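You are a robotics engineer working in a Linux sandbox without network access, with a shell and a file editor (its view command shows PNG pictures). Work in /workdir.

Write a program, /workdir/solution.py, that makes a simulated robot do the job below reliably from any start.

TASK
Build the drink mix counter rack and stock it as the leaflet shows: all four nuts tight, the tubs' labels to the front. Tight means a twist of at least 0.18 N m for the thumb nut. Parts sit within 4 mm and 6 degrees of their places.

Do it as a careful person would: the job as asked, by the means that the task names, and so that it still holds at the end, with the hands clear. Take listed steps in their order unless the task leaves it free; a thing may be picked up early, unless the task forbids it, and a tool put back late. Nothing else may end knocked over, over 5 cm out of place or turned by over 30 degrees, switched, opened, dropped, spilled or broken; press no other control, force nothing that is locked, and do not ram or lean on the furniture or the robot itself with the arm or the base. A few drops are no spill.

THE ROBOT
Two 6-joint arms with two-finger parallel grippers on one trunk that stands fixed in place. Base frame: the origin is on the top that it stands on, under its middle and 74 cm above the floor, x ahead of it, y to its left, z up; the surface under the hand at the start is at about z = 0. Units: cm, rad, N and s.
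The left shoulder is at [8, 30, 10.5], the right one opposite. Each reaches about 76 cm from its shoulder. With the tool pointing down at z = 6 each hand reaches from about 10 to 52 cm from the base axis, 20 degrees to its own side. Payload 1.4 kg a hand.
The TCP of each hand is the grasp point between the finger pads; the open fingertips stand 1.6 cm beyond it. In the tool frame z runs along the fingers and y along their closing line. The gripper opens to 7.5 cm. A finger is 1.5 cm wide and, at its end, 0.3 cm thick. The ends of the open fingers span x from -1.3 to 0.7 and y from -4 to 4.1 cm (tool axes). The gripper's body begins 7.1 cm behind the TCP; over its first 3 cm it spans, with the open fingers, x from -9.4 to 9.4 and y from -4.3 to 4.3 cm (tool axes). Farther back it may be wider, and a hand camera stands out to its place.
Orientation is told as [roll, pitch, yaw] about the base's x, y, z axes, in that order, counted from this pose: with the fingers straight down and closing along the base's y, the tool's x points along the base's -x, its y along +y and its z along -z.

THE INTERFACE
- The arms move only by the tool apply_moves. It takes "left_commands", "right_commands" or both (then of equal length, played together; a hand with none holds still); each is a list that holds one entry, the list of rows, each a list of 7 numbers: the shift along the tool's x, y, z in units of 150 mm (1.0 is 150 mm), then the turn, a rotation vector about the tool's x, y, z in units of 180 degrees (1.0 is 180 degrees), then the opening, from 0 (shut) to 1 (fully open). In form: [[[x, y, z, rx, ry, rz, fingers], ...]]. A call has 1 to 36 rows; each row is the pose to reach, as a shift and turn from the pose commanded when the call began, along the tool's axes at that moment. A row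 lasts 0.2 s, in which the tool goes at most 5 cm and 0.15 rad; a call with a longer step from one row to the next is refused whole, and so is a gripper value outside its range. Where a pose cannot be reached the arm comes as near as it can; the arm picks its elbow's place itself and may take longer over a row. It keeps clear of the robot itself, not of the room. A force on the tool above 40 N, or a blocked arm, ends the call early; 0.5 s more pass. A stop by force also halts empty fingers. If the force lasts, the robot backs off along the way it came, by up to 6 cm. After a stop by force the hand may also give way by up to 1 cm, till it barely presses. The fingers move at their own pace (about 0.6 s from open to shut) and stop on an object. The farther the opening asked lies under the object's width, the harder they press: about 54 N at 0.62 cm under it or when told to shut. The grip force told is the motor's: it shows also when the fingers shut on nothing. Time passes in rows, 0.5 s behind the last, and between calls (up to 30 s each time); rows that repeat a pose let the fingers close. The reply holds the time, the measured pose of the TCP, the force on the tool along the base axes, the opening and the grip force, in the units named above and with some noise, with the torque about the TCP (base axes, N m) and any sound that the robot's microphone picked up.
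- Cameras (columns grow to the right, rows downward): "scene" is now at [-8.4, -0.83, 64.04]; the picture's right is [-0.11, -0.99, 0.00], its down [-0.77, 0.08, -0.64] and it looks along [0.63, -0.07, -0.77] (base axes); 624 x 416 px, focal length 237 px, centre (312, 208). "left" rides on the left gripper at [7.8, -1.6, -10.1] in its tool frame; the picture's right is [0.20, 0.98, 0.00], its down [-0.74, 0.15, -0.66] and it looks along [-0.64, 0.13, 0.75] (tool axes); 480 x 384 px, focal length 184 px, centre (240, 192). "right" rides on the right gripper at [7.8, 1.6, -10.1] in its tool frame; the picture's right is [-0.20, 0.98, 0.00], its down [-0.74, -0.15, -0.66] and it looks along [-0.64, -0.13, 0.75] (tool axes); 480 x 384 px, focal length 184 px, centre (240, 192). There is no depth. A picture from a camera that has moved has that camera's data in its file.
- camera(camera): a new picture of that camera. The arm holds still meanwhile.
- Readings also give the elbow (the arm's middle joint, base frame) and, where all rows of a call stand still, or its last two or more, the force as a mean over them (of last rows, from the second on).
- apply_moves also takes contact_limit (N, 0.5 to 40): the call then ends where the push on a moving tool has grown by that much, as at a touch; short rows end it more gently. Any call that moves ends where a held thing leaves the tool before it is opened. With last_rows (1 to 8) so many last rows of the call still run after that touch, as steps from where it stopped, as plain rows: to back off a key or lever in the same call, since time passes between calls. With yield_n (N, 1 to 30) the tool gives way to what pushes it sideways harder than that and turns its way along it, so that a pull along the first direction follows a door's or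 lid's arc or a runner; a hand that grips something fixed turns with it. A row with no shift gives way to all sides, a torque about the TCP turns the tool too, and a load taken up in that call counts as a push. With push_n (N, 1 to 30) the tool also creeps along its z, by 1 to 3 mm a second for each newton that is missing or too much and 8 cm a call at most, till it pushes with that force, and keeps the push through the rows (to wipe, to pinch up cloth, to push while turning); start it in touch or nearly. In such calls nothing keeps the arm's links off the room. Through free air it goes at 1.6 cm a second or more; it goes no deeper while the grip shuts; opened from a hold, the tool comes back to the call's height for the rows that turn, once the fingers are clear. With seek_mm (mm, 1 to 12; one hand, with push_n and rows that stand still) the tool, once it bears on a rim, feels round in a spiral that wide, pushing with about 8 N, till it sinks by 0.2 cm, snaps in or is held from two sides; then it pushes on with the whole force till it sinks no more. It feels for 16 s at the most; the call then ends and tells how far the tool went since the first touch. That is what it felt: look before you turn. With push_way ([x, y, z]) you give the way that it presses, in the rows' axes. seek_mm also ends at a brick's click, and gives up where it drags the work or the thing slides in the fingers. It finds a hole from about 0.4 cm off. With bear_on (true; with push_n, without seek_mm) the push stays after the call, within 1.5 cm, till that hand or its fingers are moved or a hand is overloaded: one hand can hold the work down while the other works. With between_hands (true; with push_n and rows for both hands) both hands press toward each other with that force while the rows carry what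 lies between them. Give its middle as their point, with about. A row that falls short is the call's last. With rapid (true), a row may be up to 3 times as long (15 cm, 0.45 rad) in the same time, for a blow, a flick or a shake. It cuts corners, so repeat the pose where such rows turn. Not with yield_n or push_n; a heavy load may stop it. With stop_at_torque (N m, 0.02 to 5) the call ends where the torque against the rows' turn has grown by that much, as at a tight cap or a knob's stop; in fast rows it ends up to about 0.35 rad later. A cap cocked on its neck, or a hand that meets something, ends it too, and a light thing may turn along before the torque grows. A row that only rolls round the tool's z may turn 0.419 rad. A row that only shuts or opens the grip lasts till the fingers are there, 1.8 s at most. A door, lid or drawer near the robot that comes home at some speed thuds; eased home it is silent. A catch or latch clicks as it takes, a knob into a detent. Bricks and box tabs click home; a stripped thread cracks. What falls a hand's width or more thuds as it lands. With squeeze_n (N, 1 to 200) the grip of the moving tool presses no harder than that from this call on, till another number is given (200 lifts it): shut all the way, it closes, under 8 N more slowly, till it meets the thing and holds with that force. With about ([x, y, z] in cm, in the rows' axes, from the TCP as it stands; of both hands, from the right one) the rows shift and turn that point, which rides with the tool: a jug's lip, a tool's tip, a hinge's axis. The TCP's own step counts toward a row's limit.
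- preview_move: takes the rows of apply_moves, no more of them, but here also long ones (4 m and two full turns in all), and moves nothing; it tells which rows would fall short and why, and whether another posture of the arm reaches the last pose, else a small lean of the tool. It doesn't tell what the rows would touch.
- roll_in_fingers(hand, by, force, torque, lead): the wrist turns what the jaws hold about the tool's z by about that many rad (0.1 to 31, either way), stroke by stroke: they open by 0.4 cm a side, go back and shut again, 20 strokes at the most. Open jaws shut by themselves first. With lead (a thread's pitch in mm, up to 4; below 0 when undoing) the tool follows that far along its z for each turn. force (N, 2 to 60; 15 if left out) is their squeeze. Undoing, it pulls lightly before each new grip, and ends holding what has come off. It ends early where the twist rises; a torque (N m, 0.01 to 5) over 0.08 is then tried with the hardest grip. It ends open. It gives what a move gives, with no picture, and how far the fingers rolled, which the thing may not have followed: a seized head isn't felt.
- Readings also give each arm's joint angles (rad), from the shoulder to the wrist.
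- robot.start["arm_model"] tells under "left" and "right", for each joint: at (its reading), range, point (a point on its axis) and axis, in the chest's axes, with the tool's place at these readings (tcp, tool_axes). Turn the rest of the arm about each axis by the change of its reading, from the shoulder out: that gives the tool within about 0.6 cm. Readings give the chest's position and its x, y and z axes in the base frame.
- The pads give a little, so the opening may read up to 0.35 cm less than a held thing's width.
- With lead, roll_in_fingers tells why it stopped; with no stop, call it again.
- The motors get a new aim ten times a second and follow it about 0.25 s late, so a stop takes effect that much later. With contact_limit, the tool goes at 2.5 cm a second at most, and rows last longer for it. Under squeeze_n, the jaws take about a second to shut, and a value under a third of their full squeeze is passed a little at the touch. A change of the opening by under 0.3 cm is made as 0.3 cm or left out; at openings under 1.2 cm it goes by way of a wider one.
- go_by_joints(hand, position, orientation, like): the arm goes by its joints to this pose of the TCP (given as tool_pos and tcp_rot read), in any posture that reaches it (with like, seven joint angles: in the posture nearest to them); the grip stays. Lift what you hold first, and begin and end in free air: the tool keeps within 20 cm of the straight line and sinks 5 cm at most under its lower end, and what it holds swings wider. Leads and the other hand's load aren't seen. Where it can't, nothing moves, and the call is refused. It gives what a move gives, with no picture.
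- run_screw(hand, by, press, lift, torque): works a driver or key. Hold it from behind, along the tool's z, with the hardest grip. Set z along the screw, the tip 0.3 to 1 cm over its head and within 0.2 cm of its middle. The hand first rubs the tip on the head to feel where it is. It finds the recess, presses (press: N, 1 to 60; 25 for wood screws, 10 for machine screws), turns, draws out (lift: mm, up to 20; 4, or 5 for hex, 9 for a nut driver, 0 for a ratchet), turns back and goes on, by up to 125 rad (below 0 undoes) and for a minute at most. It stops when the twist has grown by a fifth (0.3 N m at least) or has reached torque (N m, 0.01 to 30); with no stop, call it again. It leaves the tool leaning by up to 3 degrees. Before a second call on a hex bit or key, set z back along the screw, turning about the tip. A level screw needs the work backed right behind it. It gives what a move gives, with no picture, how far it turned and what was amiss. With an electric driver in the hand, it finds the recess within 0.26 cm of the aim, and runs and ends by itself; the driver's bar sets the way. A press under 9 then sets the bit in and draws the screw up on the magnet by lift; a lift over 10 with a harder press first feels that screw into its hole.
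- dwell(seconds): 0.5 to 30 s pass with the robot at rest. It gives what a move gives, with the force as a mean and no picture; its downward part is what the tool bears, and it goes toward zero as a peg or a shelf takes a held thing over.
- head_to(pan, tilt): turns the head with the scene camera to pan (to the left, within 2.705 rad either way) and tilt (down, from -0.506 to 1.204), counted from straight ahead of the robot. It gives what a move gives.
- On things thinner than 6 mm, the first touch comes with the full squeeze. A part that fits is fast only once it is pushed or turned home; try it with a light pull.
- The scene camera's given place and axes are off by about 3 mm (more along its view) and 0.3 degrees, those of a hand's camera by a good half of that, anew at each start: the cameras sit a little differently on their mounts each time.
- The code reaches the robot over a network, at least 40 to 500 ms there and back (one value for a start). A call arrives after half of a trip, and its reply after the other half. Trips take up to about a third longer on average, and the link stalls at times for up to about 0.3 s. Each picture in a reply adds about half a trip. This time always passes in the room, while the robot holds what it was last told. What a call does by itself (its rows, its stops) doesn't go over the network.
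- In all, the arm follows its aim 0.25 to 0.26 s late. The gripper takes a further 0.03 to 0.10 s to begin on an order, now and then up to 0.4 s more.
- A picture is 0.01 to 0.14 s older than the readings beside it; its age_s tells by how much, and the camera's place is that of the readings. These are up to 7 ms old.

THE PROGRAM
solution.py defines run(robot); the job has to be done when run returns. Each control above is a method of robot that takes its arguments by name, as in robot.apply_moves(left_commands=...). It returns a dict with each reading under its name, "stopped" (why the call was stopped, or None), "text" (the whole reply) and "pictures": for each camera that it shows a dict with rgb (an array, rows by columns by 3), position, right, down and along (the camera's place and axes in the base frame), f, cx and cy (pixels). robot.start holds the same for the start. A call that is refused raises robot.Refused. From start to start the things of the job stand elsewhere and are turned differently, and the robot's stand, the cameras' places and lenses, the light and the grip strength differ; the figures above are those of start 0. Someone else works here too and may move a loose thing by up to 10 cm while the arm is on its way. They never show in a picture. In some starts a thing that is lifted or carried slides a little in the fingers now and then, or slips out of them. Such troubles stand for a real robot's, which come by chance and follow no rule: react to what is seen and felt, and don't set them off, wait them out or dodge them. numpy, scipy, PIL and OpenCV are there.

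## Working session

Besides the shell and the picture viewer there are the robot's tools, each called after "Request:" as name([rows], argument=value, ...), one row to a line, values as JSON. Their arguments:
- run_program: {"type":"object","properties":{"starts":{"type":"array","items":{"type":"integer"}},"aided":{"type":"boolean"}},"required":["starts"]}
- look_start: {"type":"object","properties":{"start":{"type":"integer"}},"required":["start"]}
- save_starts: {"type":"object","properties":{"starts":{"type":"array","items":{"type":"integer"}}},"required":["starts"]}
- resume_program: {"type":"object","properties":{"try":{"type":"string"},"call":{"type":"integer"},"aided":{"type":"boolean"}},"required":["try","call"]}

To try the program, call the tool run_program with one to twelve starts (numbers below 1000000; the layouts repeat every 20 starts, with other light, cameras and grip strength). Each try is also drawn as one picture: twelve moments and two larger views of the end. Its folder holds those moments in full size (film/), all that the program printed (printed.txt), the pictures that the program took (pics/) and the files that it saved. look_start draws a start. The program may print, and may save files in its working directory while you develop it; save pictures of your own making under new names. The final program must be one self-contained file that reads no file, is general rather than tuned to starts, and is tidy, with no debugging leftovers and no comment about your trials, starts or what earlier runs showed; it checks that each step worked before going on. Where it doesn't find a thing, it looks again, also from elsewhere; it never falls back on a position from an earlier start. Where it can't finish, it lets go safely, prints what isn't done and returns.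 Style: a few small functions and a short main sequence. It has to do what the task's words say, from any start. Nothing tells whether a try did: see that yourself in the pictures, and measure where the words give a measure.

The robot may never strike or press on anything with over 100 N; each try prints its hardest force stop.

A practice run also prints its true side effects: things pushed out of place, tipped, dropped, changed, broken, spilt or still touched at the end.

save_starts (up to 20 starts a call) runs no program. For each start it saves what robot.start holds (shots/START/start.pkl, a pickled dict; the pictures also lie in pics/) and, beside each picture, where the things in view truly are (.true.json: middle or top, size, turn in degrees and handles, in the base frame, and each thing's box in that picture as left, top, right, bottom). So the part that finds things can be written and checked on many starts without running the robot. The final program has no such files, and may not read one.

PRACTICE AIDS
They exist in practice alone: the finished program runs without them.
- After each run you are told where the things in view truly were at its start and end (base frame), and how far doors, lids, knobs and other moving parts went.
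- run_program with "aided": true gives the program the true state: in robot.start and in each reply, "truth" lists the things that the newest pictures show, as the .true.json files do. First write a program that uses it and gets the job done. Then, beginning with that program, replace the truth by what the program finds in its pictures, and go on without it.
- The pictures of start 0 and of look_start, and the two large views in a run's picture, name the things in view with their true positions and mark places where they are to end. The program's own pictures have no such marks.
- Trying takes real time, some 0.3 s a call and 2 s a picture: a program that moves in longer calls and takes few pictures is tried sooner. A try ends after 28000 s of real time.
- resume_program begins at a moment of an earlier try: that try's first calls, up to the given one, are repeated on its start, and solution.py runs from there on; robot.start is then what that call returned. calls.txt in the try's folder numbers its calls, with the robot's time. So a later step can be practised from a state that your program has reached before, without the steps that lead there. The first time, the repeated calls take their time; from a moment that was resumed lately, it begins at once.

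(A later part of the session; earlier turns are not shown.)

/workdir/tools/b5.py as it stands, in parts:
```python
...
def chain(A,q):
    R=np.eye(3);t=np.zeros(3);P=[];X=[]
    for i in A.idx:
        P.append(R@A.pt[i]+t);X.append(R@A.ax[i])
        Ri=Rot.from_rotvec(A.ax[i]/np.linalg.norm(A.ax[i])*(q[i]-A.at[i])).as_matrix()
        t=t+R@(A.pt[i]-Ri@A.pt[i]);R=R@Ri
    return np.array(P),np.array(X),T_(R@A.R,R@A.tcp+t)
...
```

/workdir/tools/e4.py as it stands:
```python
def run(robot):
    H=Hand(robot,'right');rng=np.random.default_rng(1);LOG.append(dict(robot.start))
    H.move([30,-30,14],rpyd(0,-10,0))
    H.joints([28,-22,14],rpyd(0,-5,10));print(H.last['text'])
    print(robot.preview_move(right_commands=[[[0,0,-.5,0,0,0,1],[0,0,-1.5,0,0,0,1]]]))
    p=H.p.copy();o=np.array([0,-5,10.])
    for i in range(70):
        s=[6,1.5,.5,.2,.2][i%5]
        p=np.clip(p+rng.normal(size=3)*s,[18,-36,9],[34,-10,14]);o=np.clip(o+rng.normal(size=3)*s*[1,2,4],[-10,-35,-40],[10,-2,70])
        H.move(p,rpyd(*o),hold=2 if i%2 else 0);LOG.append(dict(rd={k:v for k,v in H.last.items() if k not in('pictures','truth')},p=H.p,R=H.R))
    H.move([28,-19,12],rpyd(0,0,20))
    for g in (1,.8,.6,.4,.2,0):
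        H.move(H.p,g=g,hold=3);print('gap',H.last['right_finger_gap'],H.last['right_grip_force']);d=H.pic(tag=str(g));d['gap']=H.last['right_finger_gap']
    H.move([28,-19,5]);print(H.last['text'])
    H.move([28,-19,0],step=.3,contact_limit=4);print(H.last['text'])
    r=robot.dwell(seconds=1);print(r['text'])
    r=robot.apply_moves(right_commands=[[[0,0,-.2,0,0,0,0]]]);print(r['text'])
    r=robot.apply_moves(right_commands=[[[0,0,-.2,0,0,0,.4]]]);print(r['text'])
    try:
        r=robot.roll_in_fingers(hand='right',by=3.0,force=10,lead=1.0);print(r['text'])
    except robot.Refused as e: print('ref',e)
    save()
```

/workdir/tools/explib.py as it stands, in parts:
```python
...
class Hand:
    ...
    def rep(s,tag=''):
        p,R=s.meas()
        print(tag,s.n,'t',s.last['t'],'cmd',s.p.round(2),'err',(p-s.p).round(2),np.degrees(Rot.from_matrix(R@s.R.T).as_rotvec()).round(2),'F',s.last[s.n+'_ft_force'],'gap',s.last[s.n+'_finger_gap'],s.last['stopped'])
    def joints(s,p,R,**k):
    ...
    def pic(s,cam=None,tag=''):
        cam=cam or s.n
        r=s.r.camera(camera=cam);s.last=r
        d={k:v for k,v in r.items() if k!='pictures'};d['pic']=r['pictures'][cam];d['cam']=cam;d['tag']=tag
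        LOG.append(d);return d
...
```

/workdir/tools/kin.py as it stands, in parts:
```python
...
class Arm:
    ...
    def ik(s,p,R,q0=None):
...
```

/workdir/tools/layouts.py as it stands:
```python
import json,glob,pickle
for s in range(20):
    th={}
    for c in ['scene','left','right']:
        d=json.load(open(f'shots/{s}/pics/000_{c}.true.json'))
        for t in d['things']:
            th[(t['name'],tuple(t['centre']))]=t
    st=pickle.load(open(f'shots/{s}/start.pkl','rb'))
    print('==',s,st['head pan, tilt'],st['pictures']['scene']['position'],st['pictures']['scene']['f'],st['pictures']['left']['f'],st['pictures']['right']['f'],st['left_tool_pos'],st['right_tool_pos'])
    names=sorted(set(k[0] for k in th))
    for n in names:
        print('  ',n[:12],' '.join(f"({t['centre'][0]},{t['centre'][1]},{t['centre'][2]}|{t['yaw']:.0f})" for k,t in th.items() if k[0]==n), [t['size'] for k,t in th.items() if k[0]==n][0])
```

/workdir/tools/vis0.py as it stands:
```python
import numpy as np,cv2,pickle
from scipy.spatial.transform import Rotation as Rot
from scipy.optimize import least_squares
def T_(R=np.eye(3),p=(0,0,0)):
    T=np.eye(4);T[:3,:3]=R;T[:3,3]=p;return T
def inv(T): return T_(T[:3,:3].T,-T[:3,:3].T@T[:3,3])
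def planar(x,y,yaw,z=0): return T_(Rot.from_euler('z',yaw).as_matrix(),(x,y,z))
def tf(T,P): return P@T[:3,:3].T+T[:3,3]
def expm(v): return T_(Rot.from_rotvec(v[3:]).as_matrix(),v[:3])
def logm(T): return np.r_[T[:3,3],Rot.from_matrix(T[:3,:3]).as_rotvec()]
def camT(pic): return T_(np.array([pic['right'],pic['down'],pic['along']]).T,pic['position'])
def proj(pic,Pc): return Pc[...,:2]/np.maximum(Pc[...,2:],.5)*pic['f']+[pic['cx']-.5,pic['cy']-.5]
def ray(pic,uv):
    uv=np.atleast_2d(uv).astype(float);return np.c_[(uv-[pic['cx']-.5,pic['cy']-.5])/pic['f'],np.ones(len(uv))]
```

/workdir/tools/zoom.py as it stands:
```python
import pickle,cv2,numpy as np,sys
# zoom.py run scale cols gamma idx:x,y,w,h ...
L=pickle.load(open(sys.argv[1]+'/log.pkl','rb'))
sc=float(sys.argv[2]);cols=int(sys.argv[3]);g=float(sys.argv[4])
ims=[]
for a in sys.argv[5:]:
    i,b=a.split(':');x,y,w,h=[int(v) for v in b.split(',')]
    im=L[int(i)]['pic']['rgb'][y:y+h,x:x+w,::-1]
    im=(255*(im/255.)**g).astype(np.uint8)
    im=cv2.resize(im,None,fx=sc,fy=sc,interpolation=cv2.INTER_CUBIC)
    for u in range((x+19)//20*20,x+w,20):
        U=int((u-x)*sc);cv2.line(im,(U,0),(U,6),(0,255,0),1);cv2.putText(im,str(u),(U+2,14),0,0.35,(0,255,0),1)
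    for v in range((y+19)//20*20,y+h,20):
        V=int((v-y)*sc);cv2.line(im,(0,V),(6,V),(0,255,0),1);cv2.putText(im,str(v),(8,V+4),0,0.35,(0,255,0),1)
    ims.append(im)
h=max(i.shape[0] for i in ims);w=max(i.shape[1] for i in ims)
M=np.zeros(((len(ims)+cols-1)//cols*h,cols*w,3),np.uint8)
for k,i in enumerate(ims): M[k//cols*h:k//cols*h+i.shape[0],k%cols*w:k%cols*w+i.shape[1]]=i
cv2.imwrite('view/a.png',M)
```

Request:
run_program(starts=[0])

```text
start 0: the program crashed; ended at 90 s after 76 calls; force stops 0; side effects: none; picture: runs/006_start0/film.png
truly, at the start (base frame, cm): counter rack base middle [30.5, -19.2, 1.3], turned -87.0 degrees; side frame middle [42.7, 11.4, 10.7], turned -98.0 degrees; side frame middle [42.0, 6.2, 10.7], turned -98.0 degrees; header sign middle [43.4, 16.5, 4.6], turned -8.0 degrees; small shelf middle [33.6, -38.0, 0.9], turned 0.0 degrees; orange drink mix tub middle [45.5, -4.6, 3.1], turned -54.0 degrees; orange drink mix tub middle [49.0, -29.0, 3.1], turned -50.0 degrees; orange drink mix tub middle [50.5, -36.5, 3.1], turned -105.0 degrees; small shelf middle [31.1, -46.7, 0.9], turned 4.0 degrees; lemon drink mix tub middle [48.9, -13.2, 3.1], turned -133.0 degrees; lemon drink mix tub middle [49.7, -20.4, 3.1], turned -77.0 degrees; lemon drink mix tub middle [49.5, -49.1, 3.1], turned 76.0 degrees; thumb nut middle [17.5, 16.0, 0.8], turned -64.0 degrees; thumb nut middle [26.5, 8.9, 0.8], turned -77.0 degrees; thumb nut middle [18.0, 2.3, 0.8], turned -60.0 degrees; thumb nut middle [28.7, -2.2, 0.8], turned -77.0 degrees
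truly, at the end (base frame, cm): counter rack base middle [30.5, -19.2, 1.3], turned -87.0 degrees; side frame middle [42.7, 11.4, 10.7], turned -98.0 degrees; side frame middle [42.0, 6.2, 10.7], turned -98.0 degrees; header sign middle [43.4, 16.5, 4.6], turned -8.0 degrees; small shelf middle [33.6, -38.0, 0.9], turned 0.0 degrees; orange drink mix tub middle [45.5, -4.6, 3.1], turned -54.0 degrees; orange drink mix tub middle [49.0, -29.0, 3.1], turned -50.0 degrees; orange drink mix tub middle [50.5, -36.5, 3.1], turned -105.0 degrees; small shelf middle [31.1, -46.7, 0.9], turned 4.0 degrees; lemon drink mix tub middle [48.9, -13.2, 3.1], turned -133.0 degrees; lemon drink mix tub middle [49.7, -20.4, 3.1], turned -77.0 degrees; lemon drink mix tub middle [49.5, -49.1, 3.1], turned 76.0 degrees; thumb nut middle [17.5, 16.0, 0.8], turned -64.0 degrees; thumb nut middle [26.5, 8.9, 0.8], turned -77.0 degrees; thumb nut middle [18.0, 2.3, 0.8], turned -60.0 degrees; thumb nut middle [28.7, -2.2, 0.8], turned -77.0 degrees
t: 2.5
left_tool_pos: [39.85, 29.61, 11.4]
left_tcp_rot: [-0.007, 0.009, -0.002]
left_ft_force: [0.8, -0.7, 0.1]
left_torque: [0.0, -0.01, 0.01]
left_finger_gap: 7.5
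left_grip_force: 0.1
left_joint angles: [0.007, 0.442, 0.0, 1.33, 1.381, 1.564, 0.007]
left_elbow: [19.3, 29.9, 34.4]
right_tool_pos: [27.9, -21.99, 13.94]
right_tcp_rot: [0.007, -0.091, 0.173]
right_ft_force: [-3.8, -2.0, -2.1]
right_torque: [0.01, -0.01, -0.02]
right_finger_gap: 7.5
right_grip_force: 0.0
right_joint angles: [0.326, -0.065, 0.0, 1.819, 1.297, 1.578, 0.154]
right_elbow: [6.3, -29.9, 36.8]
chest position: [-0.01, -0.01, 10.5]
chest axes: [[1.0, 0.0, 0.0], [0.0, 1.0, 0.0], [0.0, 0.0, 1.0]]
head pan, tilt: [-0.108, 0.881]
{'stopped': None, 'text': 'right hand would fall short: row 1, 2 (row 1: joint 4 at its end (1 is at the shoulder); short by 1.8 cm and 0.0 rad; no clear posture reaches the last pose from here)', 'right hand would fall short': 'row 1, 2 (row 1: joint 4 at its end (1 is at the shoulder); short by 1.8 cm and 0.0 rad; no clear posture reaches the last pose from here)', 'pictures': {}}
gap 7.5 0.1
Traceback (most recent call last):
  File "solution.py", line 49, in run
    H.move(H.p,g=g,hold=3);print('gap',H.last['right_finger_gap'],H.last['right_grip_force']);d=H.pic(tag=str(g));d['gap']=H.last['right_finger_gap']
                                                                                                                           ~~~~~~^^^^^^^^^^^^^^^^^^^^
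KeyError: 'right_finger_gap'
```

```bash
cd /workdir; grep -v "^left\|^chest\|^head\|elbow" runs/006_start0/printed.txt | cut -c1-600
```

```text
t: 2.5
right_tool_pos: [27.9, -21.99, 13.94]
right_tcp_rot: [0.007, -0.091, 0.173]
right_ft_force: [-3.8, -2.0, -2.1]
right_torque: [0.01, -0.01, -0.02]
right_finger_gap: 7.5
right_grip_force: 0.0
right_joint angles: [0.326, -0.065, 0.0, 1.819, 1.297, 1.578, 0.154]
{'stopped': None, 'text': 'right hand would fall short: row 1, 2 (row 1: joint 4 at its end (1 is at the shoulder); short by 1.8 cm and 0.0 rad; no clear posture reaches the last pose from here)', 'right hand would fall short': 'row 1, 2 (row 1: joint 4 at its end (1 is at the shoulder); short by 1.8 cm and 0.0 rad; no clear posture reaches the last pose from here)', 'pictures': {}}
gap 7.5 0.1
Traceback (most recent call last):
  File "solution.py", line 49, in run
    H.move(H.p,g=g,hold=3);print('gap',H.last['right_finger_gap'],H.last['right_grip_force']);d=H.pic(tag=str(g));d['gap']=H.last['right_finger_gap']
                                                                                                                           ~~~~~~^^^^^^^^^^^^^^^^^^^^
KeyError: 'right_finger_gap'
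```

```bash
cd /workdir; sed -i "s/r=s.r.camera(camera=cam);s.last=r/r=s.r.camera(camera=cam)/" tools/explib.py; sed -i "s/;print(H.last\['text'\])\$/;print(H.last['text']) if 0 else 0/;" tools/e4.py; python3 - <<'E'
s=open('/workdir/tools/e4.py').read()
s=s.replace("print(H.last['text']) if 0 else 0","pr(H.last)").replace("print(r['text'])","pr(r)")
s+="""
def pr(r): print({k:v for k,v in r.items() if not k.startswith(('left','chest','head','truth','text','pictures','right_elbow'))})
"""
open('/workdir/tools/e4.py','w').write(s)
E
cat tools/explib.py tools/e4.py | sed 's/^        print(tag/        if s.last["stopped"]: print(tag/' > solution.py
```

```text
(no output)
```

Request:
run_program(starts=[0], aided=true)

```text
start 0: the program ran to its end; ended at 113 s after 92 calls; force stops 0; side effects: none; picture: runs/007_start0/film.png
truly, at the start (base frame, cm): counter rack base middle [30.5, -19.2, 1.3], turned -87.0 degrees; side frame middle [42.7, 11.4, 10.7], turned -98.0 degrees; side frame middle [42.0, 6.2, 10.7], turned -98.0 degrees; header sign middle [43.4, 16.5, 4.6], turned -8.0 degrees; small shelf middle [33.6, -38.0, 0.9], turned 0.0 degrees; orange drink mix tub middle [45.5, -4.6, 3.1], turned -54.0 degrees; orange drink mix tub middle [49.0, -29.0, 3.1], turned -50.0 degrees; orange drink mix tub middle [50.5, -36.5, 3.1], turned -105.0 degrees; small shelf middle [31.1, -46.7, 0.9], turned 4.0 degrees; lemon drink mix tub middle [48.9, -13.2, 3.1], turned -133.0 degrees; lemon drink mix tub middle [49.7, -20.4, 3.1], turned -77.0 degrees; lemon drink mix tub middle [49.5, -49.1, 3.1], turned 76.0 degrees; thumb nut middle [17.5, 16.0, 0.8], turned -64.0 degrees; thumb nut middle [26.5, 8.9, 0.8], turned -77.0 degrees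; thumb nut middle [18.0, 2.3, 0.8], turned -60.0 degrees; thumb nut middle [28.7, -2.2, 0.8], turned -77.0 degrees
truly, at the end (base frame, cm): counter rack base middle [30.5, -19.2, 1.3], turned -87.0 degrees; side frame middle [42.7, 11.4, 10.7], turned -98.0 degrees; side frame middle [42.0, 6.2, 10.7], turned -98.0 degrees; header sign middle [43.4, 16.5, 4.6], turned -8.0 degrees; small shelf middle [33.6, -38.0, 0.9], turned 0.0 degrees; orange drink mix tub middle [45.5, -4.6, 3.1], turned -54.0 degrees; orange drink mix tub middle [49.0, -29.0, 3.1], turned -50.0 degrees; orange drink mix tub middle [50.5, -36.5, 3.1], turned -105.0 degrees; small shelf middle [31.1, -46.7, 0.9], turned 4.0 degrees; lemon drink mix tub middle [48.9, -13.2, 3.1], turned -133.0 degrees; lemon drink mix tub middle [49.5, -49.1, 3.1], turned 76.0 degrees; thumb nut middle [17.5, 16.0, 0.8], turned -64.0 degrees; thumb nut middle [26.5, 8.9, 0.8], turned -77.0 degrees; thumb nut middle [18.0, 2.3, 0.8], turned -60.0 degrees; thumb nut middle [28.7, -2.2, 0.8], turned -77.0 degrees; frame holder middle [42.7, 11.4, 1.3], turned -98.0 degrees
9]}
M right t 104.7 cmd [ 28. -19.   0.] err [ 0.09 -0.02  2.69] [-0.01 -0.31 -0.  ] F [-0.8, -0.6, -0.1] gap 0.0 stopped in row 12 (right hand): the force on the tool changed by as much as was asked; the commanded pose now lies on the row's line, as far along as the tool got
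{'stopped': "stopped in row 12 (right hand): the force on the tool changed by as much as was asked; the commanded pose now lies on the row's line, as far along as the tool got", 't': 104.7, 'right_tool_pos': [28.09, -19.02, 2.69], 'right_tcp_rot': [-0.002, -0.005, 0.349], 'right_ft_force': [-0.8, -0.6, -0.1], 'right_torque': [-0.02, -0.04, 0.0], 'right_finger_gap': 0.0, 'right_grip_force': 41.7, 'right_joint angles': [0.445, 0.141, 0.0, 2.073, 0.922, 1.573, 0.096], "right joints allow a turn about the tool's z of": [2.094, -2.269], 'stopped in row 12 (right hand)': "the force on the tool changed by as much as was asked; the commanded pose now lies on the row's line, as far along as the tool got"}
{'stopped': None, 't': 106.4, 'right_tool_pos': [28.11, -19.02, 2.69], 'right_tcp_rot': [-0.002, -0.007, 0.349], 'right_ft_force': [-0.5, 0.8, 1.0], 'right_mean force': [0.17, 0.12, 0.51], 'right_torque': [0.02, 0.01, -0.04], 'right_finger_gap': 0.0, 'right_grip_force': 41.6, 'right_joint angles': [0.445, 0.141, 0.0, 2.073, 0.92, 1.573, 0.096]}
{'stopped': None, 't': 107.3, 'right_tool_pos': [27.89, -19.1, 5.22], 'right_tcp_rot': [-0.003, 0.009, 0.351], 'right_ft_force': [0.4, -0.2, -2.0], 'right_torque': [0.03, -0.04, -0.01], 'right_finger_gap': 0.0, 'right_grip_force': 41.6, 'right_joint angles': [0.447, 0.113, 0.0, 2.002, 1.037, 1.573, 0.096], "right joints allow a turn about the tool's z of": [2.094, -2.269]}
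{'stopped': None, 't': 108.7, 'right_tool_pos': [28.0, -19.13, 8.23], 'right_tcp_rot': [-0.003, 0.007, 0.351], 'right_ft_force': [-0.3, -0.6, 0.1], 'right_torque': [-0.02, -0.02, 0.03], 'right_finger_gap': 3.0, 'right_grip_force': 0.0, 'right_joint angles': [0.445, 0.087, 0.0, 1.908, 1.155, 1.573, 0.094], "right joints allow a turn about the tool's z of": [2.094, -2.269]}
{'stopped': 'the jaws are shut, and hold nothing', 't': 112.4, 'right_tool_pos': [27.92, -19.12, 8.33], 'right_tcp_rot': [-0.002, 0.009, 0.349], 'right_ft_force': [-0.4, 0.0, -0.1], 'right_mean force': [-0.19, -0.38, -0.95], 'right_torque': [0.01, 0.01, 0.01], 'right_finger_gap': 0.0, 'right_grip_force': 0.1, 'right_joint angles': [0.445, 0.086, 0.0, 1.904, 1.161, 1.573, 0.096], 'fingers rolled': 0.0, 'strokes': 0}
```

```bash
cd /workdir; grep "^gap" runs/007_start0/printed.txt; cat > tools/b7.py <<'E'
from b5 import *
L=pickle.load(open('runs/007_start0/log.pkl','rb'));A=Arm(L[0]['arm_model']['right'])
Q=[];E=[];TA=[]
for d in L[1:71]:
    q=np.array(d['rd']['right_joint angles']);qc,e=A.ik(d['p'],d['R'],q)
    P,X,T=chain(A,q);J=np.r_[np.cross(X,T[:3,3]-P).T/100,X.T]
    Q.append(q[A.idx]);E.append((qc-q)[A.idx]);TA.append(J.T@np.r_[d['rd']['right_ft_force'],d['rd']['right_torque']])
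Q,E,TA=map(np.array,(Q,E,TA));dQ=np.diff(Q,axis=0);E=E[1:];TA=TA[1:]
for j in range(6):
    up=dQ[:,j]>.004;dn=dQ[:,j]<-.004
    print(j,'up',np.degrees([E[up,j].mean(),E[up,j].std()]),'dn',np.degrees([E[dn,j].mean(),E[dn,j].std()]),'tau/err',np.polyfit(E[:,j],TA[:,j],1),np.corrcoef(E[:,j],TA[:,j])[0,1].round(2))
for i in range(8,26): print(i%2,np.degrees(dQ[i]),np.degrees(E[i]))
E
python3 tools/b7.py; python3 tools/zoom.py runs/007_start0 2 3 .7 {71,72,73,74,75,76}:90,130,330,254
```

```text
gap 7.5 0.1
gap 6.01 0.1
gap 4.49 0.0
gap 3.0 0.1
gap 1.49 0.1
gap 0.0 41.5
0 up [0.16 0.1 ] dn [-0.19  0.14] tau/err [-15.    -0.05] -0.32
1 up [0.37 0.21] dn [-0.66  0.14] tau/err [18.97  0.07] 0.63
2 up [0.37 0.18] dn [-0.44  0.25] tau/err [-77.84  -0.14] -0.81
3 up [0.24 0.15] dn [-0.14  0.21] tau/err [50.23 -0.15] 0.52
4 up [0.18 0.1 ] dn [-0.21  0.1 ] tau/err [-9.06  0.02] -0.3
5 up [0.2  0.18] dn [-0.2   0.17] tau/err [-3.51  0.01] -0.32
0 [-0.29  0.   -0.29  0.11 -0.11 -0.34] [-0.25 -0.25 -0.42 -0.06 -0.27 -0.04]
1 [ 4.98  1.2   3.78 -6.99  7.62 16.73] [ 0.28  0.44  0.43 -0.4   0.21  0.05]
0 [ 1.78  2.58 -1.72  1.38  0.11  3.21] [ 0.13  0.3  -0.56  0.05  0.11  0.24]
1 [ 0.11 -0.11  0.   -0.11 -0.11  2.86] [ 0.26 -0.46  0.15  0.08 -0.13  0.58]
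0 [-0.11 -0.4   0.11 -0.06 -0.11  1.03] [ 0.08 -0.78  0.44 -0.2  -0.06  0.21]
1 [0.   0.   0.   0.   0.   0.06] [ 0.28 -0.14  0.01 -0.22 -0.06 -0.02]
0 [-2.18  0.69 -0.92  2.69  2.23 50.82] [-0.26  0.19  0.18 -0.    0.17  0.51]
1 [ 0.57 -0.74  1.55 -1.83  0.86 -2.98] [ 0.36 -0.73  0.34 -0.17  0.32 -0.54]
0 [ 0.92 -0.92  0.    0.63  0.74  2.86] [ 0.09 -0.77 -0.05  0.06  0.19  0.25]
1 [ 0.    0.    0.   -0.29  0.06 -0.17] [ 0.   -0.21 -0.39 -0.    0.14 -0.36]
0 [ 0.    0.    0.   -0.52  0.   -0.63] [ 0.17 -0.48  0.2  -0.19  0.37 -0.11]
1 [-19.6   -2.01   3.27  -1.83  -4.98 -12.78] [-0.4  -0.23  0.18 -0.14 -0.27 -0.12]
0 [ 1.72 -3.9   4.18 -0.46  0.8  -0.63] [ 0.23 -0.67  0.57 -0.38  0.09 -0.37]
1 [ 0.46 -0.69  0.8  -0.11  0.69  1.6 ] [ 0.16 -0.63  0.4  -0.25  0.06  0.3 ]
0 [-0.29  0.06  0.    0.   -0.06 -0.17] [-0.14 -0.82  0.54 -0.45 -0.14 -0.07]
1 [0.   0.   0.   0.   0.   0.57] [-0.46 -0.62  0.35 -0.41 -0.24 -0.03]
0 [  0.     1.43  -2.29  -4.3    2.35 -38.27] [-0.02  0.18 -0.03 -0.33  0.18 -0.28]
1 [ 0.11 -0.29  1.03  2.01  0.34  0.97] [ 0.05 -0.77  0.43  0.2   0.15  0.32]
```

View /workdir/view/a.png

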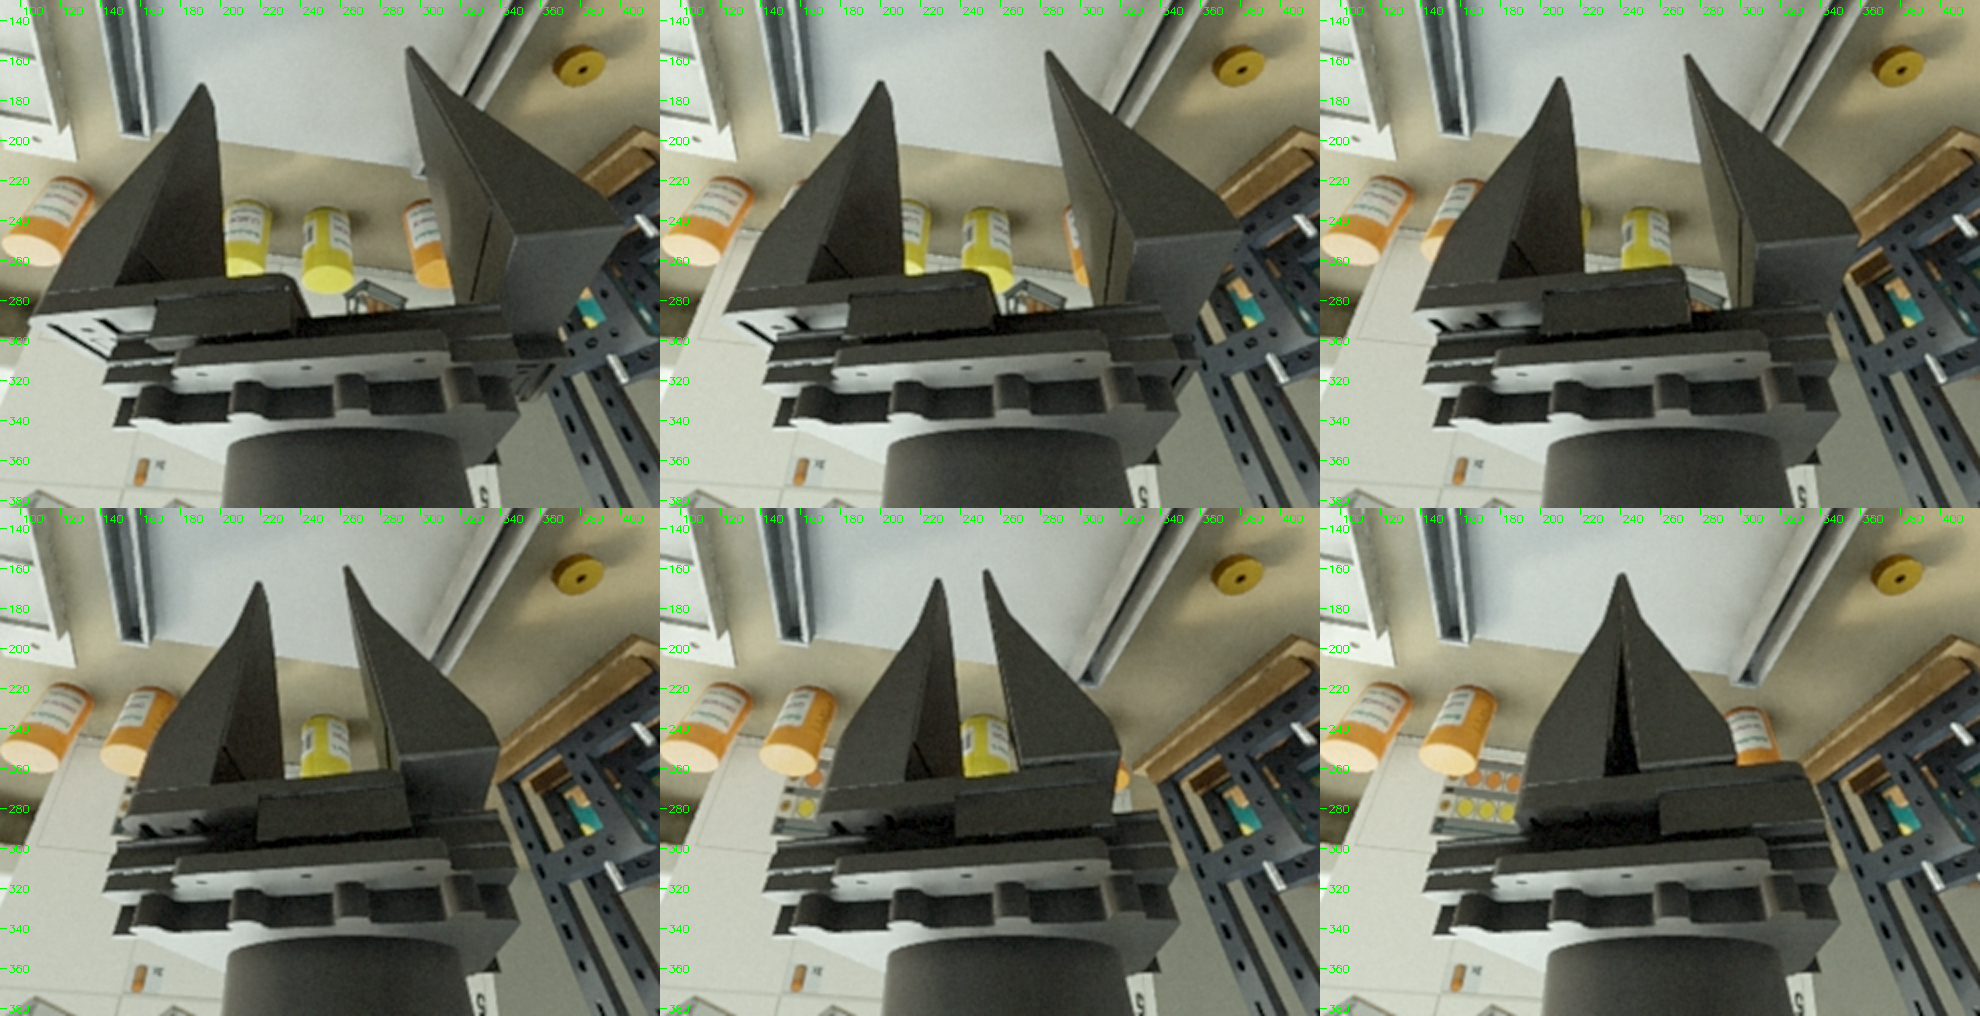

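```bash
cd /workdir
python3 - <<'E'
import sys;sys.path.insert(0,'/workdir/tools')
from vis0 import *
M=np.array([[-0.2036,-0.7382,-0.6433,7.7549],[0.979,-0.1533,-0.1339,1.5831],[0.0002,-0.6571,0.7538,-10.1671],[0,0,0,1]])
pic=dict(f=184.2,cx=240,cy=192)
def tri(a,b,s):
    r=least_squares(lambda P:np.r_[proj(pic,tf(inv(M),P+[0,s*3.75,0]))-a,proj(pic,tf(inv(M),P))-b],[0,0,0.]);return r.x.round(2),r.fun.round(1)
for n,a,b,s in [('tip',(295,153),(240.5,163),1),('kink',(317,180),(251,185),1),('o1',(390,226),(293,236),1),('o2',(401,243),(298,256),1),('ib',(348,248),(250,259),1),
 ('tip',(191,172),(240,163),-1),('kink',(180,193),(231,185),-1),('o1',(124,252),(197,240),-1),('o2',(107,287),(184,282),-1),('rack',(229,265),(325,257),-1),('rack2',(237,285),(340,283),-1)]: print(n,s,*tri(a,b,s))
E
python3 tools/zoom.py runs/007_start0 8 3 .6 71:160,160,70,70 71:275,140,70,70 76:205,150,70,70
```

```text
tip 1 [0.92 0.23 0.88] [ 0.   0.1 -0.  -0.2]
kink 1 [ 0.72  0.84 -1.75] [-0.4 -2.6  0.4  2.7]
o1 1 [ 0.89  2.46 -5.57] [-0.1 -0.7  0.1  0.8]
o2 1 [ 0.7   2.49 -6.29] [ 0.1  1.  -0.1 -1.1]
ib 1 [ 0.87  0.58 -6.34] [ 0.   0.3 -0.  -0.3]
tip -1 [0.71 0.15 1.2 ] [-0.  -0.1  0.   0.1]
kink -1 [ 0.05 -0.62 -0.3 ] [ 0.   0.1 -0.  -0.1]
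o1 -1 [ 1.04 -1.79 -5.32] [-0.2 -1.5  0.2  1.4]
o2 -1 [ 0.29 -2.42 -6.71] [ 0.1  1.1 -0.1 -1.1]
rack -1 [ 0.78  3.45 -6.5 ] [ 0.1  0.9 -0.1 -0.9]
rack2 -1 [ 0.45  3.73 -7.27] [ 0.3  3.5 -0.3 -3.2]
```

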